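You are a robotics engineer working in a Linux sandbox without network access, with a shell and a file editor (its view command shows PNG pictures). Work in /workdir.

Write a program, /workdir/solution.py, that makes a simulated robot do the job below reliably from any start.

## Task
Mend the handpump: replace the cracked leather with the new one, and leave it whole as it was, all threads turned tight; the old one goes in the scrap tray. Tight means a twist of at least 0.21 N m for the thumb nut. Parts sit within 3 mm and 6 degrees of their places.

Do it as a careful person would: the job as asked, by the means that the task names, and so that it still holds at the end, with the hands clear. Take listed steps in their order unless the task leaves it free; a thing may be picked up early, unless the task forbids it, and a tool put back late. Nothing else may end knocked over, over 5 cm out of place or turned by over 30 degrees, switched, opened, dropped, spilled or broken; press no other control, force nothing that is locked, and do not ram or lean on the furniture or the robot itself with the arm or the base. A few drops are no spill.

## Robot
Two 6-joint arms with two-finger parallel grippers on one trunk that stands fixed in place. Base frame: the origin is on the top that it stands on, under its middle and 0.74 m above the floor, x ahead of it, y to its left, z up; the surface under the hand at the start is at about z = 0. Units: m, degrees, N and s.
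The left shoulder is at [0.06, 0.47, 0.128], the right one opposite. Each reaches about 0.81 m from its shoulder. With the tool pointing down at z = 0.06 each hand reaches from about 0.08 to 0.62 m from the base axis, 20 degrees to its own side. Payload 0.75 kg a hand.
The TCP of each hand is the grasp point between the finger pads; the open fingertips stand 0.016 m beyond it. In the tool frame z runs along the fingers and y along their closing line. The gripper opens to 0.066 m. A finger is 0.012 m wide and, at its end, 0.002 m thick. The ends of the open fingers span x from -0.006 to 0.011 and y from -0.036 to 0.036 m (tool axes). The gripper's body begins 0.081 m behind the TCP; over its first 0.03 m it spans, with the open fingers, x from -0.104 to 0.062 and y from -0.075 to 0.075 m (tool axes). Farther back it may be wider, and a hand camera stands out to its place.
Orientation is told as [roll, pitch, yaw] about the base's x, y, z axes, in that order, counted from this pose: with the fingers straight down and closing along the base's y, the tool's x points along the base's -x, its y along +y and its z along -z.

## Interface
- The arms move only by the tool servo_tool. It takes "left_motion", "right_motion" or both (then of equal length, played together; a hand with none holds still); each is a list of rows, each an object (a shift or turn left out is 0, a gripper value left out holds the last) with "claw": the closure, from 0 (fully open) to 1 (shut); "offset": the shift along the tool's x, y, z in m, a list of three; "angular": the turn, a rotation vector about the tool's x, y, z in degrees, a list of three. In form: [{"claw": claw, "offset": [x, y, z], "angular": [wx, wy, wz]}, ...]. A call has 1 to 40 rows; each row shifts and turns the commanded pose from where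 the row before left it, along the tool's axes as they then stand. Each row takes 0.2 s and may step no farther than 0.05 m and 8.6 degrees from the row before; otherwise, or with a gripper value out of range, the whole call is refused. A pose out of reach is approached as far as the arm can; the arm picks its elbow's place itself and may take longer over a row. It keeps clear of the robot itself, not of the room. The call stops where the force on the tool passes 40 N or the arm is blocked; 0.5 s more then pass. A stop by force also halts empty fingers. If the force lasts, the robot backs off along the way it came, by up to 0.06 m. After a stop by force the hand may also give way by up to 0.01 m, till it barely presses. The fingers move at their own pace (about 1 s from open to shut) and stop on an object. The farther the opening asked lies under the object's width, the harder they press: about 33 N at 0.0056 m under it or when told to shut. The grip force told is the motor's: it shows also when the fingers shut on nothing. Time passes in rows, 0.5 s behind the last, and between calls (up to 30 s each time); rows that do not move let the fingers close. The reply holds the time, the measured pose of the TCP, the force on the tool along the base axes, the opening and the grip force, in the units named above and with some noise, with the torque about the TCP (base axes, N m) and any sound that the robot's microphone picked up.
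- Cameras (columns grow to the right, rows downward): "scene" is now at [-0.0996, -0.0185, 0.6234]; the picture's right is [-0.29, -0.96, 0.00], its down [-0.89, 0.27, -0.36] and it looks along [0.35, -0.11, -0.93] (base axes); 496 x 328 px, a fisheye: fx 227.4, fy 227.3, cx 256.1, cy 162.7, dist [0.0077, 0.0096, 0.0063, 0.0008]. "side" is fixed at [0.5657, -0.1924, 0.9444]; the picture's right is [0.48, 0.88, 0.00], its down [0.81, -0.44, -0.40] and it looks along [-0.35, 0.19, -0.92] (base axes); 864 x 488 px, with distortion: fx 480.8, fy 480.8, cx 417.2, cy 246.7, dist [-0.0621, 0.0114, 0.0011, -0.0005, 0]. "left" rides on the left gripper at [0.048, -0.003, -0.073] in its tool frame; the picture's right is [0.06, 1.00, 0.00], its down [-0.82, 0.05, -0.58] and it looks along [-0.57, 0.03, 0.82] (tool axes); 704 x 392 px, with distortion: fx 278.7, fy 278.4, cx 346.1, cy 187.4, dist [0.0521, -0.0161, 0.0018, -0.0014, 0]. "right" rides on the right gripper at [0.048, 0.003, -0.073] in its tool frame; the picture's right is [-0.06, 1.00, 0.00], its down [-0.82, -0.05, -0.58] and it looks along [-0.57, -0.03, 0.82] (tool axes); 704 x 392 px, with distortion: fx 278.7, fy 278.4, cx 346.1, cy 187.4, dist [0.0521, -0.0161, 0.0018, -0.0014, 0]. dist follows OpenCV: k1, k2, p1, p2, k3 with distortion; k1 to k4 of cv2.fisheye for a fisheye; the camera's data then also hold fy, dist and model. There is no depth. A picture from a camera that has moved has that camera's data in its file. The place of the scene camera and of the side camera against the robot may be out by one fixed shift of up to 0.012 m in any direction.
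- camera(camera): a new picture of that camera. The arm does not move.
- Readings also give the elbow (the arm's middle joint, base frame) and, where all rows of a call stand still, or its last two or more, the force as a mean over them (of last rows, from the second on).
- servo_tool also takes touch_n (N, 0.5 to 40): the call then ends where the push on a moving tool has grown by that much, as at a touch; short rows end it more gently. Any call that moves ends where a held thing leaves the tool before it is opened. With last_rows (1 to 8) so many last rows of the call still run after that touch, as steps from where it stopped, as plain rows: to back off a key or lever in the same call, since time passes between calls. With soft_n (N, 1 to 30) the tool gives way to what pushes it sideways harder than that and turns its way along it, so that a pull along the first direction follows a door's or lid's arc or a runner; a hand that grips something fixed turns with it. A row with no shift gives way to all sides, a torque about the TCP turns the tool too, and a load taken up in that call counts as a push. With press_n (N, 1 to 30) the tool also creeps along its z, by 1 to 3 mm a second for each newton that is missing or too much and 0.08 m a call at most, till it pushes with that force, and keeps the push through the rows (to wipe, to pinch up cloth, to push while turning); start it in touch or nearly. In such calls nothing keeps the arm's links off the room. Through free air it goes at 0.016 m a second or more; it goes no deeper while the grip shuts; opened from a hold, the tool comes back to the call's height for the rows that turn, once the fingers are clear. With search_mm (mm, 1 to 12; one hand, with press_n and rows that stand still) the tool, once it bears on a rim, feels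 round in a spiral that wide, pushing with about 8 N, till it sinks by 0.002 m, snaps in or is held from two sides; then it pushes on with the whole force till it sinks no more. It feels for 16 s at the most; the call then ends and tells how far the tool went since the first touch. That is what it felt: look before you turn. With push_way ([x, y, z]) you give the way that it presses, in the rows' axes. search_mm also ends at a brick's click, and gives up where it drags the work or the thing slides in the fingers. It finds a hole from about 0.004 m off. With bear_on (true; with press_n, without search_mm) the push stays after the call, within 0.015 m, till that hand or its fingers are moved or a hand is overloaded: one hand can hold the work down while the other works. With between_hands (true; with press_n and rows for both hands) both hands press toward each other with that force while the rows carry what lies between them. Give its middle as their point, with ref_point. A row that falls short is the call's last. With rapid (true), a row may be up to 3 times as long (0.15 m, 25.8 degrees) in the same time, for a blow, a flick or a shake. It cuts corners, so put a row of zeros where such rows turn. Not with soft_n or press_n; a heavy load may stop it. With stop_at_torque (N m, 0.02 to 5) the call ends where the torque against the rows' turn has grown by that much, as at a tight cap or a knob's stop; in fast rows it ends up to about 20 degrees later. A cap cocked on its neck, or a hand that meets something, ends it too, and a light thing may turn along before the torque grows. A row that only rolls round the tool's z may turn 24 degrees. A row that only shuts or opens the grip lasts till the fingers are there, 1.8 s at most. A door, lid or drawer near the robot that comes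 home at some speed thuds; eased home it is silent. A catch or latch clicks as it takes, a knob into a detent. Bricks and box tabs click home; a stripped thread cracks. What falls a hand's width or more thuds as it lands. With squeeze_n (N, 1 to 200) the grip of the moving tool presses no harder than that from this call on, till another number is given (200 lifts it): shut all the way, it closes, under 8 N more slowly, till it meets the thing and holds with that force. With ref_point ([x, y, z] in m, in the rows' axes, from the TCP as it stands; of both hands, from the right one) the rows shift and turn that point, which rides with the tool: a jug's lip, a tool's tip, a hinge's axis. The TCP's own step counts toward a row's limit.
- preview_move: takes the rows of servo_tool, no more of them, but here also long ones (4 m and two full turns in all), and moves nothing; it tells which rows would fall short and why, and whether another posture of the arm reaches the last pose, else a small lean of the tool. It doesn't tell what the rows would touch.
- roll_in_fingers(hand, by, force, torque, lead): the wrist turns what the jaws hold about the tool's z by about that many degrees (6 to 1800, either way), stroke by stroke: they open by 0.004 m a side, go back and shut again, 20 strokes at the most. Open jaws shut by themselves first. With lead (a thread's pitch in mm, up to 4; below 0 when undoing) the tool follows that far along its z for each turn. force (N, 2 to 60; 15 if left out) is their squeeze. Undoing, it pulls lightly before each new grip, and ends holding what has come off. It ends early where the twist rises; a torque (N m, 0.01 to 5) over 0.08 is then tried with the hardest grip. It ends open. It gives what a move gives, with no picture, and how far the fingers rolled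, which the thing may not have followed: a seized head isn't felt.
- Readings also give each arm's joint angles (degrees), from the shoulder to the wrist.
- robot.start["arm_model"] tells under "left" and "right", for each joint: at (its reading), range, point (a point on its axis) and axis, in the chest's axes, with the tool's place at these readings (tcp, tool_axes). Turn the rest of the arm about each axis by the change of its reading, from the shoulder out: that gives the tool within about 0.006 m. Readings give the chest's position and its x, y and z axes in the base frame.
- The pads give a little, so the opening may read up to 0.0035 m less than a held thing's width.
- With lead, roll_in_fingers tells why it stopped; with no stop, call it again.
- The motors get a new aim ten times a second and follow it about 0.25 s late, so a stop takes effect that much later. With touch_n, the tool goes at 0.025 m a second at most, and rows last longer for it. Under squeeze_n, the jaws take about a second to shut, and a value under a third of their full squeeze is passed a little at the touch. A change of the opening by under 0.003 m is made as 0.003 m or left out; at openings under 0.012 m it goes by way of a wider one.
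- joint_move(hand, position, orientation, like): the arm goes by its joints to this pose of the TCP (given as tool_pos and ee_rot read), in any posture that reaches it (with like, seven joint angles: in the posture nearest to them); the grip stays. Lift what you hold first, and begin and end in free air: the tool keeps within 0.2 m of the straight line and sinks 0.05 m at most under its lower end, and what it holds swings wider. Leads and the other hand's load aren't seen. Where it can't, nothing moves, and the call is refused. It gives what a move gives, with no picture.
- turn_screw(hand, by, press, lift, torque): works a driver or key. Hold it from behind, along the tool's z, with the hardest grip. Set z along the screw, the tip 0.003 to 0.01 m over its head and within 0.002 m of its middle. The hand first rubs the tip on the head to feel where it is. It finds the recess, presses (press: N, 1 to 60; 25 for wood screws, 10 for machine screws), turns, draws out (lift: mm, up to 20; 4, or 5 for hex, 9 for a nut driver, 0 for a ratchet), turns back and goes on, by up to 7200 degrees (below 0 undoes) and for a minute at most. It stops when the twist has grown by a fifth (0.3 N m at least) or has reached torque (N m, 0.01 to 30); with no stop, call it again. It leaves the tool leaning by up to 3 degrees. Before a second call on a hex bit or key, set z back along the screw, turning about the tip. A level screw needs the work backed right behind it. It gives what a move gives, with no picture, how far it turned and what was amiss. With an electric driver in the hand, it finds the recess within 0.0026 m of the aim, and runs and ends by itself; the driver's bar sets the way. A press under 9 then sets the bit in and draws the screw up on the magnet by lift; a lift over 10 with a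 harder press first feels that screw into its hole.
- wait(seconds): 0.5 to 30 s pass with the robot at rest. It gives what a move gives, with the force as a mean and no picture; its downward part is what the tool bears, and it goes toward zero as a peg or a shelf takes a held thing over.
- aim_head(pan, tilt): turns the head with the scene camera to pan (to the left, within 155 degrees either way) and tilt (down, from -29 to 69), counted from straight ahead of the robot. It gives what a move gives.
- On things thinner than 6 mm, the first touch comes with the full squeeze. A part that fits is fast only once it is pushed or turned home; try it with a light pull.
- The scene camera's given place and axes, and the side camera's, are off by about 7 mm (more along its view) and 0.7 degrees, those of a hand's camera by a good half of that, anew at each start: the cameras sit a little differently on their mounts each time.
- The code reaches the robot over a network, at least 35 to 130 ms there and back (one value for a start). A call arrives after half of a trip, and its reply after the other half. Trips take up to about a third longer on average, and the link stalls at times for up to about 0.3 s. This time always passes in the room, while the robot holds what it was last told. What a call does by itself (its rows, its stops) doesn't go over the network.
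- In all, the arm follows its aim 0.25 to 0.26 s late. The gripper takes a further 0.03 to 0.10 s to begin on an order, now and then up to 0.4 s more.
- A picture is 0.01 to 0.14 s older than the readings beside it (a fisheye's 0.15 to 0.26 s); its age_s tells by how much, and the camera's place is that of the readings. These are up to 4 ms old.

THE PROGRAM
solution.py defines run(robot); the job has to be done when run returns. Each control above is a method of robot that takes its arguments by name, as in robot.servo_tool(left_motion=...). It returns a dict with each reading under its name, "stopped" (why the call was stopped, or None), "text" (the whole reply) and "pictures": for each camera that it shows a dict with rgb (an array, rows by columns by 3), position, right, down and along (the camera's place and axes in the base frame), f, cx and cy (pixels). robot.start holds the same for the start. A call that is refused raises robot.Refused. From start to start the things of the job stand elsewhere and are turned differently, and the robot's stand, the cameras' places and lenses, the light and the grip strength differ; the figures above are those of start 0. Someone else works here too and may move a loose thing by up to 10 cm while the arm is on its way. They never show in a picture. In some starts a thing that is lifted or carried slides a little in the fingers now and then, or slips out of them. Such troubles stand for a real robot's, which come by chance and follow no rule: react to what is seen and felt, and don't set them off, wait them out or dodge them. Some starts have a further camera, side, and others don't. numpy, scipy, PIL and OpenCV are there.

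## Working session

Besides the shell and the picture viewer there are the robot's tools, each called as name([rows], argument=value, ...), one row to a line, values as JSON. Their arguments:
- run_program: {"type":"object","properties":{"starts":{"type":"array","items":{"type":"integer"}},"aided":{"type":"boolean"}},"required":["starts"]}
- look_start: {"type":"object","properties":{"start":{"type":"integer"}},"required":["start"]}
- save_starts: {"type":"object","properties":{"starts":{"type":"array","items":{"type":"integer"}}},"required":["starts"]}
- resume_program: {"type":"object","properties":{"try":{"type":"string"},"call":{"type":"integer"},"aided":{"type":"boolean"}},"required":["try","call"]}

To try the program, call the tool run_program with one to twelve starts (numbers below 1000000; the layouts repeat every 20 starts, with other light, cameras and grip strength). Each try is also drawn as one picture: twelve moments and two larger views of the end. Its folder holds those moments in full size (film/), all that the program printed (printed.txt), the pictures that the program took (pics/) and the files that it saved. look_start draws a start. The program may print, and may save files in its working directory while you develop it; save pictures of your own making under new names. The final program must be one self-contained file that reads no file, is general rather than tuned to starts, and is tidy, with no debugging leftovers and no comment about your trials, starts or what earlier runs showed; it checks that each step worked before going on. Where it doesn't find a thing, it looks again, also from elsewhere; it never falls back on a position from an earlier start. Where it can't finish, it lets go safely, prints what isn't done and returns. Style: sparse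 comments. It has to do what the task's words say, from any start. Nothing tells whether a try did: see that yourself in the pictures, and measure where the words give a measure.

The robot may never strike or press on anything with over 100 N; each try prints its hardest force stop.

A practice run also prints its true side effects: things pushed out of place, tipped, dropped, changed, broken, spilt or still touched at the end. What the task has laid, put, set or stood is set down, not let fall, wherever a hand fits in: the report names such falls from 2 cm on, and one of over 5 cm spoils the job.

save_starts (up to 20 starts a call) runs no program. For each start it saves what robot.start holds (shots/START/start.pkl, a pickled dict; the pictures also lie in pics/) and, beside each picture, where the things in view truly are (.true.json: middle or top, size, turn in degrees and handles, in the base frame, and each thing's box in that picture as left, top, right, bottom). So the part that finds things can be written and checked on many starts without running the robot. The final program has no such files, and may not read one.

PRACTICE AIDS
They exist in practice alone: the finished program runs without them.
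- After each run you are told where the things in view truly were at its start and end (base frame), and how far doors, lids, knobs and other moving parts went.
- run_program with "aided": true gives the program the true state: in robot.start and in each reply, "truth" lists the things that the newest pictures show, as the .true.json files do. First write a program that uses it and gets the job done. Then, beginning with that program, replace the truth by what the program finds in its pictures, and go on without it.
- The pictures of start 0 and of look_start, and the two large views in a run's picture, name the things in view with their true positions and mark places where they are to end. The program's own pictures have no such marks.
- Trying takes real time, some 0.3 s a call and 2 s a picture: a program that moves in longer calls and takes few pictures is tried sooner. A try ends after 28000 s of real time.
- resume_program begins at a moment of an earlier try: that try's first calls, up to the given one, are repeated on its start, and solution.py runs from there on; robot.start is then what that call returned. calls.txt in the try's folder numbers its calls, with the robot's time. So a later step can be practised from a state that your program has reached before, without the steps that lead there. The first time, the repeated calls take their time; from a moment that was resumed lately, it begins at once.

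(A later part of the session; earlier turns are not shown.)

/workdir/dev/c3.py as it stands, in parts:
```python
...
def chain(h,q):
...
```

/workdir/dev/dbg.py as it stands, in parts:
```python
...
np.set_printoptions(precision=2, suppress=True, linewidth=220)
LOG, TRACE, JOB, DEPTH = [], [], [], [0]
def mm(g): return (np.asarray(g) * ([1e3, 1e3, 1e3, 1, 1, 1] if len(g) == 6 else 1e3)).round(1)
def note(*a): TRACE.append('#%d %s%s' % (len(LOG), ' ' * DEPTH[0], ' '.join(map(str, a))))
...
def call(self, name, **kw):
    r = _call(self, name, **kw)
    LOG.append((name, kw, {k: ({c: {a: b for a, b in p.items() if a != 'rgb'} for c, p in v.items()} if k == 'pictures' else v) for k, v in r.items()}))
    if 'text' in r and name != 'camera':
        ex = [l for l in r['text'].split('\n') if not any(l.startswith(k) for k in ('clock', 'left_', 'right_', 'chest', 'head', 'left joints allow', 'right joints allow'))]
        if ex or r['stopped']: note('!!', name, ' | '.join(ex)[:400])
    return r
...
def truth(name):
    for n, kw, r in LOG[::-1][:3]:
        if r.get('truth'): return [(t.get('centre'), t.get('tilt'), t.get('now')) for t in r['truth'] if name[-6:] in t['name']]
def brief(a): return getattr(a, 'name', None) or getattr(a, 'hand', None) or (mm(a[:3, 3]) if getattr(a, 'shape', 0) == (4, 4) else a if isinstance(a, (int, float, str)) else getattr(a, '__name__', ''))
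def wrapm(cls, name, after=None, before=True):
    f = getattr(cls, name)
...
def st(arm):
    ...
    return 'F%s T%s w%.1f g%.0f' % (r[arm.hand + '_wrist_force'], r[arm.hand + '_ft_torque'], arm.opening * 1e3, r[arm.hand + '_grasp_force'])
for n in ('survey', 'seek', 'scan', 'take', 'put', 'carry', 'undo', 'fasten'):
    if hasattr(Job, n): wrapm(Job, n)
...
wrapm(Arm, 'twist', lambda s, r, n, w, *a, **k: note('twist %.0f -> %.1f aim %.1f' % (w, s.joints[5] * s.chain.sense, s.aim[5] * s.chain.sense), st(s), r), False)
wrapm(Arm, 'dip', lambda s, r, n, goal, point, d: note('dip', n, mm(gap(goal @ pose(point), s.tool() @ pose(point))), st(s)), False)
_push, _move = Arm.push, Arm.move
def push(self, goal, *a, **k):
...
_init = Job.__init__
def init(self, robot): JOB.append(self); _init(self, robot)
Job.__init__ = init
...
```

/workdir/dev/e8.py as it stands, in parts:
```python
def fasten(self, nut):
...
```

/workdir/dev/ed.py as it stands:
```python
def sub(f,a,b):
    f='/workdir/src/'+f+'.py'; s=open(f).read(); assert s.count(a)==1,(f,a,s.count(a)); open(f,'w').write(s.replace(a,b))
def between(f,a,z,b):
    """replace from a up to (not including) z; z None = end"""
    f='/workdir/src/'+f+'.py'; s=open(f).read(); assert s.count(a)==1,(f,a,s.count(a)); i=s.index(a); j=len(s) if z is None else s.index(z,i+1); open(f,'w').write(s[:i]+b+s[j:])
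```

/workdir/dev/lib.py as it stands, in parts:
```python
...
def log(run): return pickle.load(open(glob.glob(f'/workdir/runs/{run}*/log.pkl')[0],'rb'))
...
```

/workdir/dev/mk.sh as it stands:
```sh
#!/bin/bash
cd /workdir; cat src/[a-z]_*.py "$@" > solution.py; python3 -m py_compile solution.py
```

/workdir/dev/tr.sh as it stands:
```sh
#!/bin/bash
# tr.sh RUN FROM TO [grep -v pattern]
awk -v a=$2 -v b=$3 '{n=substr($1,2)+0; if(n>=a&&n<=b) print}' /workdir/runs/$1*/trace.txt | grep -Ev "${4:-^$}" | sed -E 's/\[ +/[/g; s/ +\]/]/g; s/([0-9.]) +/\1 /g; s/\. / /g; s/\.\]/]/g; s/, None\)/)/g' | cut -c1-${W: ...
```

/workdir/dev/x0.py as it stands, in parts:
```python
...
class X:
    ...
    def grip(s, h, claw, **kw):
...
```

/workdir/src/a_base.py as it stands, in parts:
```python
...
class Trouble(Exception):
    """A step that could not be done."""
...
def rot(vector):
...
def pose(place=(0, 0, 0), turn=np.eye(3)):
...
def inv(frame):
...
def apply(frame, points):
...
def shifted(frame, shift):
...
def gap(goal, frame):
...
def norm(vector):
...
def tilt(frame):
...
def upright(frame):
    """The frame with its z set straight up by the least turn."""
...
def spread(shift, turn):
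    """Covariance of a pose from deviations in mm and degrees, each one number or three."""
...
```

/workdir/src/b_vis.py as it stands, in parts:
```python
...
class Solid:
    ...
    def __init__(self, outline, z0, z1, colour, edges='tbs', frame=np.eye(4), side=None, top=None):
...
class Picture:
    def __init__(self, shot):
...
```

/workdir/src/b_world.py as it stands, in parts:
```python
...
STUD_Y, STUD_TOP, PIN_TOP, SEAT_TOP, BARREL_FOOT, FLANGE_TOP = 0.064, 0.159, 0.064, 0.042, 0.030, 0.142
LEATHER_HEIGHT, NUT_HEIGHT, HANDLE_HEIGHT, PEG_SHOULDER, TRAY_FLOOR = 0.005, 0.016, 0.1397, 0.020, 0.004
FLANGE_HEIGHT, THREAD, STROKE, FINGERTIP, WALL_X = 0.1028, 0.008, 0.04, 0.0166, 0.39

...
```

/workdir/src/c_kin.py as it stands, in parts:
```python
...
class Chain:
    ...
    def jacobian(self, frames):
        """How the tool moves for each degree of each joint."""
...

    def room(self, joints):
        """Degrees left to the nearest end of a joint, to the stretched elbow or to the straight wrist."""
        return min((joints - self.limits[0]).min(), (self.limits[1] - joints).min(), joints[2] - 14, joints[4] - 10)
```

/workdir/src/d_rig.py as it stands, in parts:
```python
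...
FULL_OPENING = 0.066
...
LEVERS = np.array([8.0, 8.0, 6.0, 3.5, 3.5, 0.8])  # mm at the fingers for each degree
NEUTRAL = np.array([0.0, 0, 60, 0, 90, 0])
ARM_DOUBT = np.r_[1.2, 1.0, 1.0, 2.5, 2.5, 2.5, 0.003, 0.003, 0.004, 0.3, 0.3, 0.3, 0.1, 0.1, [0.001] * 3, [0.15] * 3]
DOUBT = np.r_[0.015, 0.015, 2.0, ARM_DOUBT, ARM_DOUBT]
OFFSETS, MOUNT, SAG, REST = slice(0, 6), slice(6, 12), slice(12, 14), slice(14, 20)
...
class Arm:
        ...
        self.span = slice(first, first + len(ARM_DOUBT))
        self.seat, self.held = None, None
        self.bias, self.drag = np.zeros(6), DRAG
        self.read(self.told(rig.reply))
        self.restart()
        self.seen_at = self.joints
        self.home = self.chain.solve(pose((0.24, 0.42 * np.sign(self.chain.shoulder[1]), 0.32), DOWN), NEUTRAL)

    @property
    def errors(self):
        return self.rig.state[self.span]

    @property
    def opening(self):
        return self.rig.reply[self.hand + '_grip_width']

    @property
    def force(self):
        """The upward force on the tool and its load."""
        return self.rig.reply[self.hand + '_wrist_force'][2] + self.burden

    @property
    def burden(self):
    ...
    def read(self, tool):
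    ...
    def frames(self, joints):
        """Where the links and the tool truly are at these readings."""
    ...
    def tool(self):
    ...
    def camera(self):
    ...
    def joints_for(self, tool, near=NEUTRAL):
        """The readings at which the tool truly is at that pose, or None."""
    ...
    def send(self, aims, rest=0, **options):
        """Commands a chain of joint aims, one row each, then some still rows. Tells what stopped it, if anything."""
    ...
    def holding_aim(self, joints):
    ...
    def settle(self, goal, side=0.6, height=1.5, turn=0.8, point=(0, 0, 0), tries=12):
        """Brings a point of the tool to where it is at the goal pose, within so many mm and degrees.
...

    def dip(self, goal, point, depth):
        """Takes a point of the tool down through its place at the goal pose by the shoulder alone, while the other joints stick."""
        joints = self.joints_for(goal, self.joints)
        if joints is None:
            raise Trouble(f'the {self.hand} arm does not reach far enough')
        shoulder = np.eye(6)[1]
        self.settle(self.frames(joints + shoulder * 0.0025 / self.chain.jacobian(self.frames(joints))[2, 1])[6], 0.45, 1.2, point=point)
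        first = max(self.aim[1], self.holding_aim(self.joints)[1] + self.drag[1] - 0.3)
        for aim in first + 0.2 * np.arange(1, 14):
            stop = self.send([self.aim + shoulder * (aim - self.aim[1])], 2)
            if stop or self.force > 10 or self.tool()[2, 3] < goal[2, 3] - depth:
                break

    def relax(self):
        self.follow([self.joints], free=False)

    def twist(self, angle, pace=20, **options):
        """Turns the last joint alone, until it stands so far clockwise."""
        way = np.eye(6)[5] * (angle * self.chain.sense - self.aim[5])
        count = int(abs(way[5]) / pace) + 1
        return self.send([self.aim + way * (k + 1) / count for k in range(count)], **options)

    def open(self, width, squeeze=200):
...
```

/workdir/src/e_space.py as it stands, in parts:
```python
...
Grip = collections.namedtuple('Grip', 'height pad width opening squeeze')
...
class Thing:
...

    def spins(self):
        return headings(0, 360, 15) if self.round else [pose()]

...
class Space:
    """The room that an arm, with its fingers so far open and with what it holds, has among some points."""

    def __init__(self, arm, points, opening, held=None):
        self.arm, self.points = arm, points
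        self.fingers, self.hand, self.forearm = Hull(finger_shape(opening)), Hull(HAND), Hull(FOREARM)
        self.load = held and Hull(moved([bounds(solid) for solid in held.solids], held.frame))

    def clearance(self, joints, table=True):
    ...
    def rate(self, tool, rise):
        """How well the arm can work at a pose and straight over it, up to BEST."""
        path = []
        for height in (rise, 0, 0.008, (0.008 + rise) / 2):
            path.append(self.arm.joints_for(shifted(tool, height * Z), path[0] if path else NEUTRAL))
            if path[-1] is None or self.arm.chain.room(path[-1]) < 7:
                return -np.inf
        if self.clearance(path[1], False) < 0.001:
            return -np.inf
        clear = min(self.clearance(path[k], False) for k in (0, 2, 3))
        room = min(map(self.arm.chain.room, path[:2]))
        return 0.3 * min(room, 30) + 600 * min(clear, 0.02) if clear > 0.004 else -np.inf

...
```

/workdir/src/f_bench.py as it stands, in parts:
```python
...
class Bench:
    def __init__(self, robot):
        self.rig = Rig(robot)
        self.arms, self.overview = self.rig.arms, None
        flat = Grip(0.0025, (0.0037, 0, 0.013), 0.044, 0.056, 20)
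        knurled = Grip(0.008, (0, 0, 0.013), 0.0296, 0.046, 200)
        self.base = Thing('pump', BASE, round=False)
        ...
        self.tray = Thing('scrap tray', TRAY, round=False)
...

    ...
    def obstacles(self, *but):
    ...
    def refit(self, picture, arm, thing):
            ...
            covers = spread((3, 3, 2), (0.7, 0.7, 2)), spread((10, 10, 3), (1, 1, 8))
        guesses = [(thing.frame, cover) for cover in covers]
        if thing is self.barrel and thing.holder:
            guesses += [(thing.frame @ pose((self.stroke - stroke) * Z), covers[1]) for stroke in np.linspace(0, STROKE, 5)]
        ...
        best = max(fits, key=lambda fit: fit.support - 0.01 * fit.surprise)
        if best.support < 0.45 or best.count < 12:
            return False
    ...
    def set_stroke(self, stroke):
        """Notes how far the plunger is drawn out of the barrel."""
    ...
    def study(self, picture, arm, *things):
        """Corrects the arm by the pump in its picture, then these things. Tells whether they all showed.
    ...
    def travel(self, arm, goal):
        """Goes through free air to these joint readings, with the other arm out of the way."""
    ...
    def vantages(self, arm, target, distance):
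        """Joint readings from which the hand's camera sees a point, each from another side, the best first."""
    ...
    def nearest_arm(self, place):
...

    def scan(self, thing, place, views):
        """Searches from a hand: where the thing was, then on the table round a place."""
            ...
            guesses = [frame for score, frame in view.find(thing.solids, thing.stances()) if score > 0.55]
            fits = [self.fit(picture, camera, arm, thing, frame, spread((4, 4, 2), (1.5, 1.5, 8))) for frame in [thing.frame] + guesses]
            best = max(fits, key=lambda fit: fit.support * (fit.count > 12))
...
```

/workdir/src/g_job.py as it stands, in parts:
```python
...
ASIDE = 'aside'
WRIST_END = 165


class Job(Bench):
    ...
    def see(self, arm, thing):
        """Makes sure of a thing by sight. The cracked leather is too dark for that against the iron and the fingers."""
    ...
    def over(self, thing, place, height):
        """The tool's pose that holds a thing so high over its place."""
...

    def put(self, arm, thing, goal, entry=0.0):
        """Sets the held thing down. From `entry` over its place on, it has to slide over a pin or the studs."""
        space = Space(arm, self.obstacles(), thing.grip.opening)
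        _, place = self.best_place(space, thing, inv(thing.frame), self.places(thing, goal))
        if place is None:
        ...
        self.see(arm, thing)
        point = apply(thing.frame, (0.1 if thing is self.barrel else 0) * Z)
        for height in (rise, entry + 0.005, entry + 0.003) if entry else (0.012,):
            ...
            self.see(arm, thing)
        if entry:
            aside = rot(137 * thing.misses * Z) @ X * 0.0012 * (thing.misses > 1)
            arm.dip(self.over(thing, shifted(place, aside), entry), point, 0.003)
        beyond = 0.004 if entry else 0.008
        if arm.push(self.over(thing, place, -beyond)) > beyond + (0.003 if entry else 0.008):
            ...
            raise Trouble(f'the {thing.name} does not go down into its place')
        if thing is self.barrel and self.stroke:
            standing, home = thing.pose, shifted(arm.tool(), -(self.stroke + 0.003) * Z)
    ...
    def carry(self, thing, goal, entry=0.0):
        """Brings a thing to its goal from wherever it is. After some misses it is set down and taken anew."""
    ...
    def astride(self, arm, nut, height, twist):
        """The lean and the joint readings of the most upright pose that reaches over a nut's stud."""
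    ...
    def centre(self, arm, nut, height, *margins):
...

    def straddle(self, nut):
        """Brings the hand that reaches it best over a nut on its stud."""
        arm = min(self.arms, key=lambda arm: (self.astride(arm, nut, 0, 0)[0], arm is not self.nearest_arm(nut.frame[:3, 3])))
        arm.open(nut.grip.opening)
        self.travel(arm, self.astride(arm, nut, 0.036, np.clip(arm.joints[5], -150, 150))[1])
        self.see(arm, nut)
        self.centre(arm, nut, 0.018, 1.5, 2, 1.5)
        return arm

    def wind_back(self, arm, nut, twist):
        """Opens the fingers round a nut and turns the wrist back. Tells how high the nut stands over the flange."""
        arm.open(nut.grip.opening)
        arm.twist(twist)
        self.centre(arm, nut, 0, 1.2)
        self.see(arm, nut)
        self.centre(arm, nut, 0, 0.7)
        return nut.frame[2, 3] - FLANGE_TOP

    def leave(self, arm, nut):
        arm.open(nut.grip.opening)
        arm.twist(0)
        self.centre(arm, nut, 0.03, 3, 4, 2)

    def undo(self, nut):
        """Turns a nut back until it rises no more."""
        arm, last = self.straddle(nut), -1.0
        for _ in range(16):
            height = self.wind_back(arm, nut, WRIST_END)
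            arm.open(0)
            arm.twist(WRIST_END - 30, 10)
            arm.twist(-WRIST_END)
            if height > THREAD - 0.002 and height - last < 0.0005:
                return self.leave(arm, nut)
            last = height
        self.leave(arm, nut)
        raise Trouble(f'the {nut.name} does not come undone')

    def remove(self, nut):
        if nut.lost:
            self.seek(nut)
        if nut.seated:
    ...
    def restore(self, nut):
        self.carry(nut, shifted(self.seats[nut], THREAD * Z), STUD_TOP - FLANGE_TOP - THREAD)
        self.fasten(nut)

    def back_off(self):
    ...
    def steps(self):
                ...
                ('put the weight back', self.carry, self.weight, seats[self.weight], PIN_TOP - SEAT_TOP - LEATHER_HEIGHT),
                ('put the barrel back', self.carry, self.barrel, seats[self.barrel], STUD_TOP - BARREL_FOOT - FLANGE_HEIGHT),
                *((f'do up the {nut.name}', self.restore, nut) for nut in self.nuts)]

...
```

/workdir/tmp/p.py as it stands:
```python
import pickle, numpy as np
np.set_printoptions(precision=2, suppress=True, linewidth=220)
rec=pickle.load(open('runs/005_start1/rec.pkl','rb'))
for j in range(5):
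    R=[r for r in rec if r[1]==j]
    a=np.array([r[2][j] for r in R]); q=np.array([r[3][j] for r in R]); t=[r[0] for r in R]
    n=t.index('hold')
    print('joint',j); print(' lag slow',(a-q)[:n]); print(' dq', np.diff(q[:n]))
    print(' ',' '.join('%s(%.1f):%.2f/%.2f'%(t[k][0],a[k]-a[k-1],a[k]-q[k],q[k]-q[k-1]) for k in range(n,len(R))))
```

```bash
cd /workdir && W=175 dev/tr.sh 012_start0 951 1095 'stops so far: ., the hardest at .. N$|open|learn' | sed -E 's/\[\(.*//' | awk '$2!="fit" || !s[$1]++' | head -75
```

```text
#951 fit right thumb nut s0.65 n72 u0.4 d [-0.4 -0.1 -0.3 -0.2 0.1 0.1] at [-26.3 -186.6 35.8] tilt 0.3 
#951 put right right thumb nut [0 -64 150] 0.009000000000000015 t=1630
#954 drive right 3 [-1.4 -65 206.7] miss [0.3 -0.9 -1.2] q [55 34 45 4 88 -6] bias [0.07 -0.1 0.02 0.13] drag [0.99 0.29]
#955 fit right thumb nut s0.54 n55 u0.1 d [-0 0 -0 -0 -0.2 -0.1] at [0.9 -62.8 185.3] tilt 0.4 
#956 settle 1 [0.3 -0.9 -0.8 0.2 -0.2 -0.2]
#957 fit right thumb nut s0.56 n57 u0.0 d [-0 0 0 -0 -0 -0.1] at [0.8 -63.1 185.4] tilt 0.1 
#962 settle 5 [-0.4 -0.5 1.3 -0.2 0.1 -0.1]
#963 fit right thumb nut s0.56 n60 u0.1 d [-0.1 0 0 -0.1 -0.2 0] at [1.6 -63.9 162.3] tilt 0.5 
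#971 settle 8 [-0.4 -0.2 -1.7 -0.4 0.1 0.1]
#972 fit right thumb nut s0.56 n60 u0.1 d [0 0 -0 -0.1 -0.1 0] at [1.2 -64.1 163.4] tilt 0.7 
#974 settle 2 [-0.3 0.2 0.5 -0.4 -0.1 -0.3]
#980 dip 8 [-2.2 -0.3 -0.4 -0.8 0.2 -0.1] F[2.0, 4.0, 10.1] T[-0.16, 0.22, -0.02] w28.3 g33
#982 push h/lag/side/F 15.2/3.8/0.5/-4 13.3/3.9/1.6/11
#983 TROUBLE the right thumb nut does not go down into its place
#983 TROUBLE the right thumb nut does not go down into its place
#983 carry right thumb nut [0 -64 150] 0.009000000000000015 t=1673
#983 put right right thumb nut [0 -64 150] 0.009000000000000015 t=1673
#984 drive right 1 [0.3 -67.8 210.1] miss [-1 1.8 -4] q [54 34 44 5 90 -21] bias [-0 -0.56 0.04 0.08] drag [1.19 0.13]
#985 fit right thumb nut s0.58 n61 u0.1 d [-0.1 -0 0.1 0 0 -0] at [2.2 -66.1 188.4] tilt 0.4 
#987 settle 2 [-0.7 -0.5 -1 -0.5 0.3 -0.1]
#988 fit right thumb nut s0.57 n60 u0.1 d [0 -0 -0.1 0 0 -0] at [2 -63.5 185.8] tilt 0.6 
#993 settle 5 [0.2 -0.3 1.4 -0.3 -0 0.1]
#994 fit right thumb nut s0.59 n64 u0.1 d [-0 0 -0 -0.1 -0.3 0] at [1.3 -64.1 162.2] tilt 0.6 
#995 settle 1 [0.5 0 -0.8 -0.4 0 0.1]
#996 fit right thumb nut s0.58 n61 u0.1 d [0.1 -0 -0.1 0 -0 0] at [0.4 -64.1 162.3] tilt 0.4 
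#1003 settle 7 [0.1 0.1 1.1 0.6 -0.3 -0]
#1009 dip 13 [0.3 0.6 -0.3 0.6 -0.4 -0] F[-0.5, -1.2, 12.0] T[-0.16, 0.11, -0.04] w28.3 g33
#1016 push h/lag/side/F 13.6/2.3/0.2/3 13.7/4.3/0.3/-0 6.1/-1.2/0.7/2 5.5/1.5/1.1/2 4.1/2.0/1.2/2 4.1/4.0/0.6/4 3.6/5.6/1.1/15
#1020 fit right thumb nut s0.72 n69 u0.7 d [0.3 -0.2 -1 0.1 0.1 -0] at [0.2 -64.3 150.6] tilt 0.1 
#1021 fasten right thumb nut t=1719
#1024 drive right 2 [-0.3 -65.5 210.8] miss [0 0.5 -3.1] q [55 45 24 3 105 -21] bias [0.25 -0.35 0.13 0.25] drag [1.27 0.19]
#1025 fit right thumb nut s0.64 n51 u0.4 d [0.2 0.2 0.3 -0.1 0.1 -0] at [0.5 -64.1 150.9] tilt 0.2 
#1026 settle 1 [0.5 0.3 0.7 -0.1 0 0.2]
#1028 twist -165 -> -164.3 aim -165.0 F[9.0, 12.3, 4.2] T[-0.11, 0.12, 0.0] w46.2 g0 None
#1029 settle 1 [0.9 0.5 1.2 0.2 -0.3 -0.1]
#1030 fit right thumb nut s0.65 n72 u0.7 d [0.2 0.5 -0.4 -0.1 -0 0] at [0.7 -63.6 150.3] tilt 0.2 
#1031 settle 1 [-0.4 0.2 0.9 0.4 -0.3 0.1]
#1035 push h/lag/side/F 1.0/1.0/0.1/3 0.6/1.6/0.6/6 0.3/2.3/0.0/10
#1036 twist -135 -> -135.1 aim -135.0 F[1.4, 2.7, 15.1] T[-0.07, 0.02, 0.09] w28.3 g33 None
#1037 twist 165 -> 164.5 aim 165.0 F[-7.5, -12.2, -0.8] T[-0.12, -0.13, 0.07] w28.3 g33 None
#1039 !! servo_tool stops so far: 1, the hardest at 40 N | stopped in row 17 (right hand): the force on the tool passed its limit at 40 N (the readings are from after the stop
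#1039 twist -165 -> -157.6 aim -157.6 F[0.0, -0.4, -0.4] T[0.1, -0.07, 0.02] w46.2 g0 stopped in row 17 (right hand): the force on the tool passed its limit at 40 N (the readi
#1041 settle 2 [0.3 -0.5 1.5 -0 0.2 0]
#1042 fit right thumb nut s0.68 n75 u0.7 d [0 -0.2 -1.3 0.1 -0 0] at [0.8 -63.6 149.2] tilt 0.2 
#1047 settle 5 [0.9 -0.1 1.5 0.2 -0.3 -0.1]
#1050 push h/lag/side/F 1.0/1.0/0.1/3 0.8/1.8/0.1/9
#1051 twist -135 -> -135.5 aim -135.0 F[1.0, 2.8, 8.4] T[-0.23, 0.06, 0.01] w28.3 g33 None
#1052 twist 165 -> 164.4 aim 165.0 F[-3.5, -2.8, -1.2] T[-0.08, -0.02, 0.05] w28.5 g33 None
#1054 twist -165 -> -164.3 aim -165.0 F[-4.0, -5.4, -4.1] T[0.17, -0.04, -0.01] w45.5 g0 None
#1055 settle 1 [-0.1 1 0.1 -0.1 -0.1 0.1]
#1056 fit right thumb nut s0.67 n73 u0.4 d [0.1 -0.1 -0.8 0 -0 0] at [0.8 -63.7 148.4] tilt 0.4 
#1059 settle 3 [-0.2 -0.1 -0.5 -0.3 -0.2 0]
#1061 twist -135 -> -135.3 aim -135.0 F[-8.2, -12.5, -5.1] T[0.09, -0.15, 0.04] w28.5 g32 None
#1062 twist 165 -> 164.4 aim 165.0 F[-2.3, -1.3, 0.0] T[-0.17, -0.13, 0.01] w28.5 g33 None
#1064 twist -165 -> -164.3 aim -165.0 F[1.0, 0.8, 0.7] T[-0.03, 0.08, 0.0] w46.5 g0 None
#1068 settle 4 [-0.3 0.8 -0.1 -0.1 0 -0]
#1069 fit right thumb nut s0.66 n72 u0.7 d [-0 0.1 -1.3 -0 -0 0] at [0.8 -63.6 147] tilt 0.4 
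#1077 settle 8 [-0.3 0.5 -1.4 -0.1 0.1 -0]
#1079 twist -135 -> -135.4 aim -135.0 F[-0.6, -1.2, 2.9] T[-0.01, -0.08, 0.01] w28.5 g33 None
#1080 twist 165 -> 164.5 aim 165.0 F[3.7, 6.0, 10.5] T[-0.23, 0.1, 0.04] w28.5 g32 None
#1082 twist -165 -> -164.0 aim -165.0 F[-4.3, -6.4, -3.1] T[0.11, -0.07, -0.01] w45.5 g0 None
#1085 settle 3 [-0.1 -0 -1.7 -0.1 -0.1 0]
#1086 fit right thumb nut s0.68 n75 u0.5 d [0.1 0 -1 -0 -0 0] at [0.8 -63.6 145.8] tilt 0.4 
#1092 !! servo_tool stops so far: 2, the hardest at 40 N | stopped in row 2 (right hand): the force on the tool passed its limit at 40 N (the readings are from after the stop)
#1092 TROUBLE the right arm was stopped (stopped in row 2 (right hand): the force on the tool passed its limit at 40 N (the readings are from after the stop); the commanded po
#1095 drive right 3 [-131.7 -479.4 312.8] miss [-1.7 0.2 8.2] q [15 -29 101 1 109 14] bias [1.08 0.58 -0.28 0.11] drag [0.97 0.13]
```

```bash
cd /workdir && python3 - <<'EOF'
import pickle,numpy as np
R=[]
for run in ('012_start0','012_start1','010_start1'):
    L=pickle.load(open(f'/workdir/runs/{run}/log.pkl','rb'))
    for n,kw,r in L:
        for h in ('left','right'):
            if h+'_motion' in kw and r[h+'_grasp_force']<3: R.append((r[h+'_joint angles'][3],np.linalg.norm(r[h+'_wrist_force']),abs(r[h+'_wrist_force'][2])))
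R=np.array(R)
for a,b in ((0,27),(27,31),(31,36),(36,42),(42,50),(50,60),(60,90),(90,150)):
    m=(R[:,0]>=a)&(R[:,0]<b)
    if m.any(): print(a,b,m.sum(),np.percentile(R[m,1],[50,90,100]).round(),np.percentile(R[m,2],[50,90,100]).round())
EOF
W=175 dev/tr.sh 012_start0 255 300 'open|learn|settle' | sed -E 's/\[\(.*//' | awk '$2!="fit" || !s[$1]++' | head -24;  W=175 dev/tr.sh 012_start0 452 542 'open|settle|drive|push' | sed -E 's/\[\(.*//' | grep -E "tray|new leather"| awk '$2!="fit" || !s[$1]++' | head -34; D=1 python3 dev/p.py 012_start0 3 0.7 457 463 459
```

```text
0 27 53 [ 8. 13. 16.] [3. 4. 5.]
27 31 100 [ 9. 15. 17.] [ 3.  4. 12.]
31 36 23 [ 7. 15. 17.] [3. 4. 9.]
36 42 35 [ 9. 16. 17.] [2. 5. 7.]
42 50 8 [14. 15. 15.] [4. 6. 8.]
50 60 36 [ 9. 14. 15.] [3. 5. 8.]
60 90 376 [ 5. 10. 13.] [2. 4. 6.]
90 150 324 [ 4.  6. 10.] [2. 4. 7.]
#260 twist 135 -> 135.4 aim 135.0 F[3.9, 5.1, 7.9] T[0.04, -0.07, -0.06] w28.3 g33 None
#261 twist -165 -> -165.1 aim -165.0 F[-1.2, -2.0, -1.3] T[-0.01, 0.05, -0.02] w28.3 g33 None
#263 twist 165 -> 164.2 aim 165.0 F[6.0, 7.8, 2.4] T[-0.12, 0.05, 0.03] w46.2 g0 None
#266 fit right thumb nut s0.62 n68 u0.6 d [-0 -0.2 1 0 0 0] at [0 -63.4 150.2] tilt 0.3 
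#276 twist 135 -> 135.2 aim 135.0 F[-3.0, -3.1, -3.7] T[0.12, -0.08, -0.02] w28.3 g33 None
#277 !! servo_tool stopped in row 14 (right hand): the held thing left the tool; the commanded pose is now the measured one
#277 twist -165 -> -122.2 aim -122.2 F[-5.4, -8.3, -4.3] T[0.08, -0.12, 0.02] w0.0 g26 stopped in row 14 (right hand): the held thing left the tool; the commanded pose is now 
#279 twist 165 -> 164.5 aim 165.0 F[-10.2, -7.2, -4.5] T[0.07, 0.07, 0.06] w46.9 g2 None
#285 fit right thumb nut s0.61 n68 u0.5 d [0.1 0.3 -0.8 -0 -0.1 -0] at [0 -63.2 149.3] tilt 0.4 
#293 twist 135 -> 136.0 aim 135.0 F[-5.3, -7.7, -7.3] T[0.23, 0.13, -0.05] w28.3 g33 None
#294 twist -165 -> -164.0 aim -165.0 F[-7.5, -9.4, -4.4] T[0.11, -0.15, -0.03] w28.1 g33 None
#296 twist 0 -> -0.1 aim 0.0 F[-4.9, -7.4, -3.9] T[0.15, -0.07, 0.04] w46.0 g0 None
#452 put right cracked leather scrap tray 0.0 t=777
#457 fit scrap tray s0.36 n55 u1.6 d [3.6 2.7 -1.1 0 0 -0.1] at [-60.2 -331.2 0.6] tilt 0.7 
#458 fit scrap tray s0.33 n52 u0.7 d [1.3 0.1 -1.1 -0 0.1 0.1] at [-62.6 -333.9 0.5] tilt 0.6 
#458 TROUBLE the scrap tray is not seen where it should be
#458 TROUBLE the scrap tray is not seen where it should be
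#458 carry cracked leather scrap tray t=796
#458 seek scrap tray t=796
#458 scan scrap tray  1 t=796
#460 fit scrap tray s0.75 n112 u0.7 d [0.7 0.6 -1.2 -0.1 -0.6 0.6] at [-63.2 -333.3 0.5] tilt 1.2 
#460 put right cracked leather scrap tray 0.0 t=804
#463 fit scrap tray s0.37 n58 u1.0 d [-0.6 1.8 1.3 0 0.2 -0.6] at [-64.1 -332.6 0.5] tilt 1.1 
#464 fit scrap tray s0.41 n65 u1.0 d [-0.2 2.3 -0.3 -0.2 0.1 -1] at [-63.7 -332 -1.1] tilt 1.2 
#464 TROUBLE the scrap tray is not seen where it should be
#464 TROUBLE the scrap tray is not seen where it should be
#464 carry cracked leather scrap tray t=817
#464 seek scrap tray t=817
#464 scan scrap tray  1 t=817
#466 fit scrap tray s0.69 n102 u0.8 d [1.2 -0.6 -0.2 -0.6 -0.9 -1.7] at [-62.3 -334.9 -1] tilt 2.3 
#498 put right cracked leather scrap tray 0.0 t=876
#500 fit scrap tray s0.47 n86 u1.8 d [-2.3 4.3 -0.5 -0.1 0.2 1.3] at [-64.6 -330.6 -1.5] tilt 2.2 
#516 seek scrap tray t=906
#516 scan scrap tray  1 t=906
#518 fit scrap tray s0.65 n144 u0.9 d [1.5 -1.9 1 0.7 0 -0.1] at [-63.1 -332.6 -0.5] tilt 1.7 
#520 carry new leather [0 0 42] 0.022 t=913
#520 take right new leather [1 1 15.9] t=913
#523 fit new leather s0.88 n67 u0.3 d [-0.4 0.7 -0 0 -0 -0.1] at [65.8 -217.5 19.3] tilt 0.3 
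#525 fit new leather s0.89 n87 u0.1 d [-0 0.2 0 0 -0 0] at [65.8 -217.3 19.3] tilt 0.3 
#527 fit new leather s0.90 n102 u0.2 d [0.1 0.2 0.2 -0.1 -0.1 0] at [65.9 -217.2 19.5] tilt 0.2 
#542 fit new leather s0.88 n92 u2.4 d [-0.5 -1.6 -0.3 -0 0 0.1] at [68.3 -216.2 56.9] tilt 0.6 
#542 put right new leather [0 0 42] 0.022 t=948
#542 TROUBLE the right hand cannot bring the new leather there
#542 TROUBLE the right hand cannot bring the new leather there
#542 carry new leather [0 0 42] 0.022 t=948
#542 put right new leather [0 0 42] 0.022 t=948Traceback (most recent call last):
  File "/workdir/dev/p.py", line 8, in <module>
    k,*crop=a.split(':'); pic,dev=shot(r,int(k))
                                  ~~~~^^^^^^^^^^
  File "<string>", line 53, in shot
IndexError: list index out of range
```

```bash
cd /workdir && ls runs/012_start0/pics | wc -l; ls runs/012_start0/pics | head -4; ls runs/012_start0/pics | tail -3; ls runs/012_start1/pics | wc -l; python3 - <<'EOF'
import pickle,numpy as np
L=pickle.load(open('/workdir/runs/012_start0/log.pkl','rb'))
for k in [*range(273,280),*range(1036,1042),*range(1087,1093)]:
    n,kw,r=L[k-1]; m=kw.get('right_motion',[]); print(k,len(m),np.sum([x.get('offset',[0,0,0]) for x in m],0).round(4)*1e3,r.get('right_tool_pos'),r.get('right_joint angles'),r.get('right_wrist_force'),r.get('right_grip_width'))
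print(L[1038][2]['text'][:400]); print([l for l in L[1036][2]['text'].split('\n') if 'allow' in l])
EOF
```

```text
314
000_left.json
000_left.png
000_right.json
000_right.png
932_left.png
999_right.json
999_right.png
286
273 2 [-1.4  0.8 15.1] [0.3728, -0.0074, 0.1683] [55.0, 46.2, 0.0, 29.3, 2.7, 101.5, 164.1] [5.4, 6.8, 3.1] 0.0462
274 2 [  0.1  -0.5 -13.7] [0.3733, -0.0071, 0.1741] [55.0, 46.1, 0.0, 28.4, 2.6, 102.0, 164.1] [7.1, 10.1, 2.6] 0.0462
275 1 [0. 0. 0.] [0.3729, -0.0075, 0.1695] [55.0, 46.1, 0.0, 29.4, 2.7, 101.4, 164.1] [8.3, 10.5, 0.8] 0.0283
276 3 [0. 0. 0.] [0.3726, -0.0077, 0.1737] [55.0, 46.2, 0.0, 28.4, 2.6, 102.2, 135.1] [-3.0, -3.1, -3.7] 0.0283
277 16 [0. 0. 0.] [0.388, -0.0177, 0.1814] [53.6, 45.5, 0.0, 28.1, 1.3, 102.0, -122.3] [-5.4, -8.3, -4.3] 0.0
278 1 [0. 0. 0.] [0.3884, -0.0179, 0.1828] [53.5, 45.8, 0.0, 27.2, 1.2, 102.6, -122.0] [3.8, 3.6, 2.3] 0.0462
279 15 [0. 0. 0.] [0.3799, -0.0142, 0.1795] [54.3, 45.5, 0.0, 28.5, 1.9, 102.4, 164.5] [-10.2, -7.2, -4.5] 0.0469
1036 3 [0. 0. 0.] [0.3748, -0.0076, 0.1721] [54.8, 45.6, 0.0, 29.8, 2.6, 100.8, -135.2] [1.4, 2.7, 15.1] 0.0283
1037 16 [0. 0. 0.] [0.3728, -0.0066, 0.1703] [55.0, 45.7, 0.0, 30.0, 2.9, 100.8, 164.4] [-7.5, -12.2, -0.8] 0.0283
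1038 1 [0. 0. 0.] [0.3743, -0.0054, 0.1641] [55.0, 45.9, 0.0, 30.8, 2.8, 99.8, 165.0] [2.1, 3.0, 2.3] 0.0462
1039 17 [0. 0. 0.] [0.4048, -0.015, 0.1603] [52.6, 46.5, 0.0, 30.5, 0.8, 97.2, -157.7] [0.0, -0.4, -0.4] 0.0462
1040 5 [-19.2 -27.5 -50.4] [0.373, -0.0059, 0.1967] [55.1, 45.0, 0.0, 26.2, 2.6, 102.6, -157.6] [-0.8, -1.7, -4.2] 0.0462
1041 3 [-0.7  5.2 40.1] [0.3739, -0.0055, 0.1719] [55.0, 46.0, 0.0, 29.0, 2.7, 101.1, -157.7] [-5.7, -8.7, -3.9] 0.0462
1087 2 [-5.2  2.1 13.9] [0.3712, -0.01, 0.1618] [54.9, 48.2, 0.0, 26.8, 3.0, 104.3, -164.1] [-5.2, -6.6, -1.9] 0.0455
1088 2 [  7.4  -3.  -18.3] [0.3755, -0.0039, 0.1776] [54.9, 47.8, 0.0, 24.6, 3.0, 103.4, -164.1] [-6.0, -9.4, -3.8] 0.0455
1089 2 [-2.4  0.9  3.9] [0.3751, -0.0039, 0.1754] [54.9, 48.0, 0.0, 24.5, 3.1, 103.6, -164.1] [-1.1, -0.4, -0.1] 0.0455
1090 2 [-2.9  0.8  6. ] [0.3726, -0.0068, 0.1661] [54.9, 48.4, 0.0, 25.6, 3.2, 104.2, -164.1] [-6.0, -8.3, -4.0] 0.0455
1091 2 [ 4.7 -0.3 -5.4] [0.376, -0.0043, 0.1756] [54.9, 48.3, 0.0, 24.0, 2.8, 103.8, -163.8] [-5.9, -10.1, -4.5] 0.0455
1092 2 [-4.8  1.3  6.7] [0.3742, -0.0067, 0.1661] [54.9, 49.0, 0.0, 24.5, 2.9, 104.5, -163.7] [-5.5, -8.2, -3.1] 0.0455
clock: 1749.0
left_tool_pos: [0.2375, 0.4229, 0.3249]
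left_ee_rot: [-0.2, -0.7, -0.2]
left_wrist_force: [0.8, 0.0, -0.5]
left_ft_torque: [-0.03, 0.01, -0.01]
left_grip_width: 0.0462
left_grasp_force: 0.1
left_joint angles: [14.8, -30.1, 0.0, 99.1, 0.1, 110.3, 14.5]
left_elbow: [-0.036, 0.4951, 0.4168]
right_tool_pos: [0.4048, -0.015, 0.1603]
right_ee_rot: [-3.0, 5.0, -149.8]
right_wrist_force: [0.
["right joints allow a turn about the tool's z of: [10.0, -340.0]"]
```

```bash
cd /workdir && python3 - <<'EOF'
exec(open('/workdir/dev/ed.py').read())
between('c_kin','    def room(self',None,'''    def room(self, joints):
        """Degrees left to the end of a joint, the stretched elbow, the straight wrist or the hand's bracket meeting the forearm."""
        return min((joints - self.limits[0]).min(), (self.limits[1] - joints).min(), joints[2] - 20, joints[4] - 10,
                   max(101 - joints[4], 135 - abs(joints[5])))
''')
# slack
sub('e_space','''    def __init__(self, arm, points, opening, held=None):
        self.arm, self.points = arm, points''','''    def __init__(self, arm, points, opening, held=None, margin=1.0):
        self.arm, self.points, self.margin = arm, points, margin''')
sub('e_space',"self.arm.chain.room(path[-1]) < 7:","self.arm.chain.room(path[-1]) < 8 * self.margin:")
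sub('e_space',"        if self.clearance(path[1], False) < 0.001:\n","        close = self.clearance(path[1], False)\n        if close < 0.001 * self.margin:\n")
sub('e_space',"return 0.3 * min(room, 30) + 600 * min(clear, 0.02) if clear > 0.004 else -np.inf","return 0.3 * min(room, 30) + 400 * min(clear, 0.02) + 500 * min(close, 0.008) if clear > 0.004 * self.margin else -np.inf")
sub('g_job',"        space = Space(arm, self.obstacles(), thing.grip.opening)\n        _, place","        space = Space(arm, self.obstacles(), thing.grip.opening, margin=0.3)\n        _, place")
# arm
sub('d_rig','''    @property
    def burden(self):''','''    @property
    def torque(self):
        """The twist against turning clockwise."""
        return self.rig.reply[self.hand + '_ft_torque'][2]

    @property
    def burden(self):''')
between('d_rig','    def dip(self','    def relax(self','''    def raised(self, goal, height):
        """The pose from which the shoulder alone brings the tool down by this height to the goal."""
        joints = self.joints_for(goal, self.joints)
        if joints is None:
            raise Trouble(f'the {self.hand} arm does not reach far enough')
        return self.frames(joints + SHOULDER * height / self.chain.jacobian(self.frames(joints))[2, 1])[6]

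    def dip(self, level):
        """Sinks to a level by the shoulder alone, so that the other joints stay as they stick."""
        first = max(self.aim[1], self.holding_aim(self.joints)[1] + self.drag[1] - 0.3)
        for aim in first + 0.2 * np.arange(1, 14):
            stop = self.send([self.aim + SHOULDER * (aim - self.aim[1])], 2)
            if stop or self.force > 10 or self.tool()[2, 3] < level:
                break

''')
sub('d_rig',"NEUTRAL = np.array([0.0, 0, 60, 0, 90, 0])\n","NEUTRAL = np.array([0.0, 0, 60, 0, 90, 0])\nSHOULDER, WRIST = np.eye(6)[[1, 5]]\n")
sub('d_rig',"way = np.eye(6)[5] * (angle","way = WRIST * (angle")
# bench
sub('f_bench',"flat = Grip(0.0025, (0.0037, 0, 0.013), 0.044, 0.056, 20)","flat = Grip(0.0025, (0.0037, 0, 0.013), 0.044, 0.054, 20)")
sub('f_bench',"        guesses = [(thing.frame, cover) for cover in covers]\n","        guesses = [(thing.frame if thing.holder else thing.resting(), cover) for cover in covers]\n")
sub('f_bench',"        if best.support < 0.45 or best.count < 12:","        if best.support < (0.28 if thing is self.tray else 0.45) or best.count < 12:")
sub('f_bench',"for frame in [thing.frame] + guesses]","for frame in [thing.resting()] + guesses]")
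sub('e_space',"""    def spins(self):""","""    def resting(self):
        return upright(self.frame) if tilt(self.frame) < 5 and self.frame[2, 2] > 0 else self.frame

    def spins(self):""")
sub('f_bench','''    def scan(self''','''    def sight_barrel(self):
        """Measures how the barrel sits within the play that the studs leave it, so that it can steer the hands again."""
        barrel, arm = self.barrel, self.nearest_arm(0 * Z)
        cover, views = spread((1.2, 1.2, 0.05), (0.05, 0.05, 1.5)), 0
        barrel.frame = pose((*barrel.frame[:2, 3], BARREL_FOOT), upright(barrel.frame))
        for joints in itertools.chain(*(self.vantages(arm, 0.09 * Z, distance) for distance in (0.27, 0.31))):
            self.travel(arm, joints)
            picture, flat = arm.picture(), barrel.frame
            if self.study(picture, arm, barrel):
                if barrel.frame[2, 3] > BARREL_FOOT + 0.002:
                    raise Trouble('the barrel is not down on its foot')
                fit = self.fit(picture, arm.camera(), arm, barrel, flat, cover)
                barrel.frame, cover, views = fit.frame, fit.cover + spread((0.2, 0.2, 0.01), 0.01), views + 1
                if views == 2:
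                    return
        if not views:
            barrel.lost = True
            raise Trouble('the barrel is not seen on the pump')

    def scan(self''')
# job
sub('g_job',"WRIST_END = 165\n","SNUG, TIGHT = 0.24, 0.31\n")
between('g_job',"        point = apply(thing.frame, (0.1 if","        beyond = ","""        arm.settle(self.over(thing, place, rise if entry else 0.012), 2)
        self.see(arm, thing)
        if entry:
            self.thread(arm, thing, shifted(place, rot(137 * thing.misses * Z) @ X * 0.0012 * (thing.misses > 1)), entry)
""")
between('g_job',"        if thing is self.barrel and self.stroke:","        if entry:\n            thing.frame","""        if thing is self.barrel and (entry or self.stroke):
            standing, home = thing.pose, shifted(arm.tool(), -(self.stroke + 0.005) * Z)
            self.set_stroke(arm.push(home, 0.003 if self.stroke else 0.0015, 22) - 0.005)
            thing.frame = inv(arm.tool()) @ standing
""")
sub('g_job','''    def put(self''','''    def thread(self, arm, thing, place, entry):
        """Lines the held thing up just over the pin or studs until a picture confirms it, and dips it onto them."""
        point = apply(thing.frame, FLANGE_HEIGHT * Z * (thing is self.barrel))
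        arm.settle(self.over(thing, place, entry + 0.007), 1, 2, point=point)
        self.see(arm, thing)
        for attempt in range(6):
            arm.settle(arm.raised(self.over(thing, place, entry), 0.003), 0.45, 1.5, 0.7, point)
            self.see(arm, thing)
            height = np.clip(thing.pose[2, 3] - place[2, 3] - entry, 0, 0.006)
            miss = gap(arm.raised(self.over(thing, place, entry), height) @ pose(point), arm.tool() @ pose(point))
            if norm(miss[:2]) + 0.0007 * abs(miss[5]) * (not thing.round) < 0.0006 + 0.0001 * attempt + 0.0005 * (not thing.round):
                break
        arm.dip(self.over(thing, place, entry - 0.003)[2, 3])

    def put(self''')
between('g_job','    def straddle(self','    def remove(self','''    def straddle(self, nut):
        """Brings the hand that reaches it best over a nut on its stud. Tells the arm, and how far its wrist may turn either way."""
        arm = min(self.arms, key=lambda arm: (self.astride(arm, nut, 0, 0)[0], arm is not self.nearest_arm(nut.frame[:3, 3])))
        arm.open(nut.grip.opening)
        self.travel(arm, self.astride(arm, nut, 0.036, np.clip(arm.joints[5], -110, 110))[1])
        self.see(arm, nut)
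        self.centre(arm, nut, 0.012, 1.5, 2, 1.5)
        self.centre(arm, nut, 0, 1.5, 2, 1.5)
        return arm, 165 if arm.joints[4] < 92 else 122

    def wind_back(self, arm, nut, angle):
        """Opens the fingers round a nut and turns the wrist back. Tells how high the nut stands over the flange."""
        arm.open(nut.grip.opening)
        if arm.twist(angle):
            arm.relax()
            raise Trouble(f'the {arm.hand} hand met something at the {nut.name}')
        self.centre(arm, nut, 0, 1.2)
        self.see(arm, nut)
        self.centre(arm, nut, 0, 0.7)
        return nut.frame[2, 3] - FLANGE_TOP

    def turn(self, arm, nut, angle, pace, **options):
        """Turns the gripped nut until the wrist stands at an angle. Tells what stopped it, if anything."""
        stop = arm.twist(angle, pace, **options)
        if stop:
            arm.relax()
        if arm.opening < 0.8 * nut.grip.width or norm((apply(arm.tool(), nut.grip.pad) - nut.frame[:3, 3])[:2]) > 0.005:
            arm.open(FULL_OPENING)
            raise Trouble(f'the fingers lost the {nut.name}')
        return stop

    def leave(self, arm, nut):
        arm.open(nut.grip.opening)
        arm.twist(np.clip(arm.aim[5] * arm.chain.sense, -110, 110))
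        self.centre(arm, nut, 0.03, 3, 4, 2)

    def undo(self, nut):
        """Turns a nut back until it rises no more."""
        (arm, end), heights = self.straddle(nut), [-1.0, -1.0]
        while heights[-1] < THREAD - 0.002 or heights[-1] - heights[-2] > 0.35 * PITCH * end / 180:
            if len(heights) > 20:
                raise Trouble(f'the {nut.name} does not come undone')
            heights.append(self.wind_back(arm, nut, end))
            arm.open(0)
            self.turn(arm, nut, end - 30, 10)
            self.turn(arm, nut, -end, 20)
        self.leave(arm, nut)

    def run_down(self, nut):
        """Starts a nut on its thread and turns it down to just over the flange, which one nut alone would tip."""
        arm, end = self.straddle(nut)
        for _ in range(20):
            height = self.wind_back(arm, nut, -end)
            left = (height - 0.0002) / PITCH * 360
            if left > 30:
                arm.open(0)
                if height > THREAD - 0.0015:
                    arm.push(shifted(arm.tool(), -0.001 * Z), 0.001, 5)
                stop = self.turn(arm, nut, min(left - end, end), 20 if height > 0.003 else 10, stop_at_torque=0.15)
            if left < 2 * end or (stop and height < 0.003):
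                return self.leave(arm, nut)
        raise Trouble(f'the {nut.name} does not go down its thread')

    def tighten(self, nut):
        """Turns a nut on in small steps until it is tight. Tells how far that was."""
        arm, end = self.straddle(nut)
        for stroke in range(6):
            if self.wind_back(arm, nut, -end) > 0.003:
                raise Trouble(f'the {nut.name} stands too high')
            arm.open(0)
            angle, twist, snug = -end, 0.0, 0
            while angle < end:
                angle += 2 if twist > 0.1 or angle < 6 - end else 7
                self.turn(arm, nut, angle, 4, rest=3)
                twist = (twist + arm.torque) / 2
                snug = snug + 1 if twist > SNUG else 0
                if twist > TIGHT or snug > 6:
                    arm.twist(angle - 1.5)
                    self.leave(arm, nut)
                    return angle + end + 2 * end * stroke
        raise Trouble(f'the {nut.name} does not get tight')

    def tighten_evenly(self):
        """Tightens the nuts in turn until one is found to be tight already."""
        for visit, nut in enumerate(self.nuts[::-1] * 3):
            if self.tighten(nut) < 25 and visit > 1:
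                return
        raise Trouble('the thumb nuts do not stay tight')

''')
sub('g_job',"""        self.fasten(nut)
""","""        self.run_down(nut)

    def restore_barrel(self):
        self.carry(self.barrel, self.seats[self.barrel], STUD_TOP - BARREL_FOOT - FLANGE_HEIGHT)
        self.sight_barrel()
""")
sub('g_job',"""self.carry, self.barrel, seats[self.barrel], STUD_TOP - BARREL_FOOT - FLANGE_HEIGHT),
                *((f'do up the {nut.name}', self.restore, nut) for nut in self.nuts)]""","""self.restore_barrel),
                *((f'screw on the {nut.name}', self.restore, nut) for nut in self.nuts),
                ('tighten the thumb nuts', self.tighten_evenly)]""")
sub('b_world',"FLANGE_HEIGHT, THREAD, STROKE, FINGERTIP, WALL_X = 0.1028, 0.008, 0.04, 0.0166, 0.39","FLANGE_HEIGHT, THREAD, PITCH, STROKE, FINGERTIP, WALL_X = 0.1028, 0.008, 0.00125, 0.04, 0.0166, 0.39")
s=open('/workdir/dev/dbg.py').read()
s=s.replace("'undo', 'fasten')","'undo', 'run_down', 'tighten', 'sight_barrel')")
s=s.replace("wrapm(Arm, 'dip', lambda s, r, n, goal, point, d: note('dip', n, mm(gap(goal @ pose(point), s.tool() @ pose(point))), st(s)), False)","wrapm(Arm, 'dip', lambda s, r, n, d: note('dip', n, 'left %.1f' % (1e3 * (s.tool()[2, 3] - d)), 'at', mm(s.held.pose[:3, 3]), st(s)), False)")
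s=s.replace("'left joints allow', 'right joints allow'))]","'left joints allow', 'right joints allow', 'stops so far'))]")
s=s.replace("if r.get('truth'): return [(t.get('centre'), t.get('tilt'), t.get('now')) for t in r['truth'] if name[-6:] in t['name']]",
"""if r.get('truth'):
            c = [t['centre'] for t in LOG0[0] if 'plunger' in t['name']][0]
            return ' '.join('T%s%s' % (tuple(int(round(x)) for x in 1e3 * np.r_[np.subtract(t['centre'], c)[:2], t['foot_top_z'][0]]), t['tilt'] or '') for t in r['truth'] if name.replace('left ', '').replace('right ', '') in t['name'] and 'foot_top_z' in t)""")
s=s.replace("LOG, TRACE, JOB, DEPTH = [], [], [], [0]","LOG, TRACE, JOB, DEPTH, LOG0 = [], [], [], [0], []")
s=s.replace("def init(self, robot): JOB.append(self);","def init(self, robot): JOB.append(self); LOG0.append(robot.start.get('truth'));")
open('/workdir/dev/dbg.py','w').write(s)
EOF
dev/mk.sh dev/dbg.py && timeout 550 python3 dev/t3.py 0 1 9 13 18 10
```

```text
 0 [0, inf] [8, 2]|leL0 20/17 r1,3 c23 @0.01,0.19|riR14 20/17 r1,3 c19 @-0.07,-0.17|baL14 21/16 r1,2 c13 @-0.23,0.09|weL0 16/17 r5,3 c11 @-0.15,-0.07|FAIL the right arm finds no clear way|neR25 19/10 r1,5 c10|weL0 21/16 r1,3 c11|baL14 21/21 r4,3 c13|leL0 21/20 r1,4 c23|riR14 21/20 r1,3 c19 42s max 5
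 1 [0, inf] [0, 1]|leL0 20/17 r1,3 c23 @0.05,0.18|riL0 20/16 r1,3 c23 @0.15,-0.02|baL0 21/16 r1,3 c13 @0.21,0.14|weL0 16/18 r4,3 c11 @-0.16,0.00|FAIL the right arm finds no clear way|neL4 14/15 r1,6 c11|weL0 21/16 r2,4 c11|baL0 21/21 r1,4 c13|leL0 21/20 r1,3 c23|riL0 20/20 r1,4 c23 41s max 4
 9 [0, 25] [0, 0]|leL0 20/17 r1,2 c23 @0.05,0.18|riL4 20/16 r1,2 c22 @-0.05,-0.18|baL0 21/15 r1,5 c13 @0.21,0.24|weL29 18/14 r4,5 c14 @-0.05,-0.26|crR5 11/18 r3,4 c11|neL0 17/15 r4,5 c12|weR10 21/13 r1,5 c10|baL0 21/21 r1,5 c13|leL0 21/20 r1,3 c23|riR4 21/20 r1,3 c22 60s max 6
13 [0, 13] [13, 0]|leL0 20/17 r1,4 c23 @-0.04,0.18|riR0 20/17 r1,2 c23 @-0.14,-0.10|baL14 20/16 r1,4 c13 @0.18,0.20|weR0 16/18 r3,2 c12 @-0.14,0.00|crR0 15/19 r5,7 c12|neR0 20/15 r1,5 c12|weR0 21/16 r1,4 c13|baL14 21/20 r1,5 c13|leL0 21/20 r1,3 c23|riR0 21/20 r1,4 c23 51s max 5
18 [0, 16] [0, 0]|leL0 20/17 r1,4 c23 @-0.06,0.17|riR0 20/16 r1,2 c23 @-0.12,-0.25|baL0 21/15 r1,4 c13 @0.12,0.25|weL0 16/15 r3,5 c11 @0.26,0.17|crR0 14/19 r5,5 c9|neR0 20/14 r1,5 c10|weL0 21/16 r1,5 c11|baL0 21/21 r1,4 c13|leL0 21/20 r3,4 c23|riR0 21/20 r1,3 c23 49s max 4
10 [0, 24] [2, 0]|leL0 20/17 r1,3 c23 @-0.07,0.17|riR10 20/17 r1,2 c20 @0.10,-0.17|baL10 21/16 r1,2 c13 @-0.23,0.13|weL0 16/18 r4,2 c11 @-0.14,-0.03|crR4 10/18 r5,4 c8|neR4 20/10 r1,4 c8|weL0 21/16 r1,4 c11|baL10 21/21 r3,3 c13|leL0 21/20 r1,3 c22|riR10 21/20 r1,3 c20 38s max 5
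```

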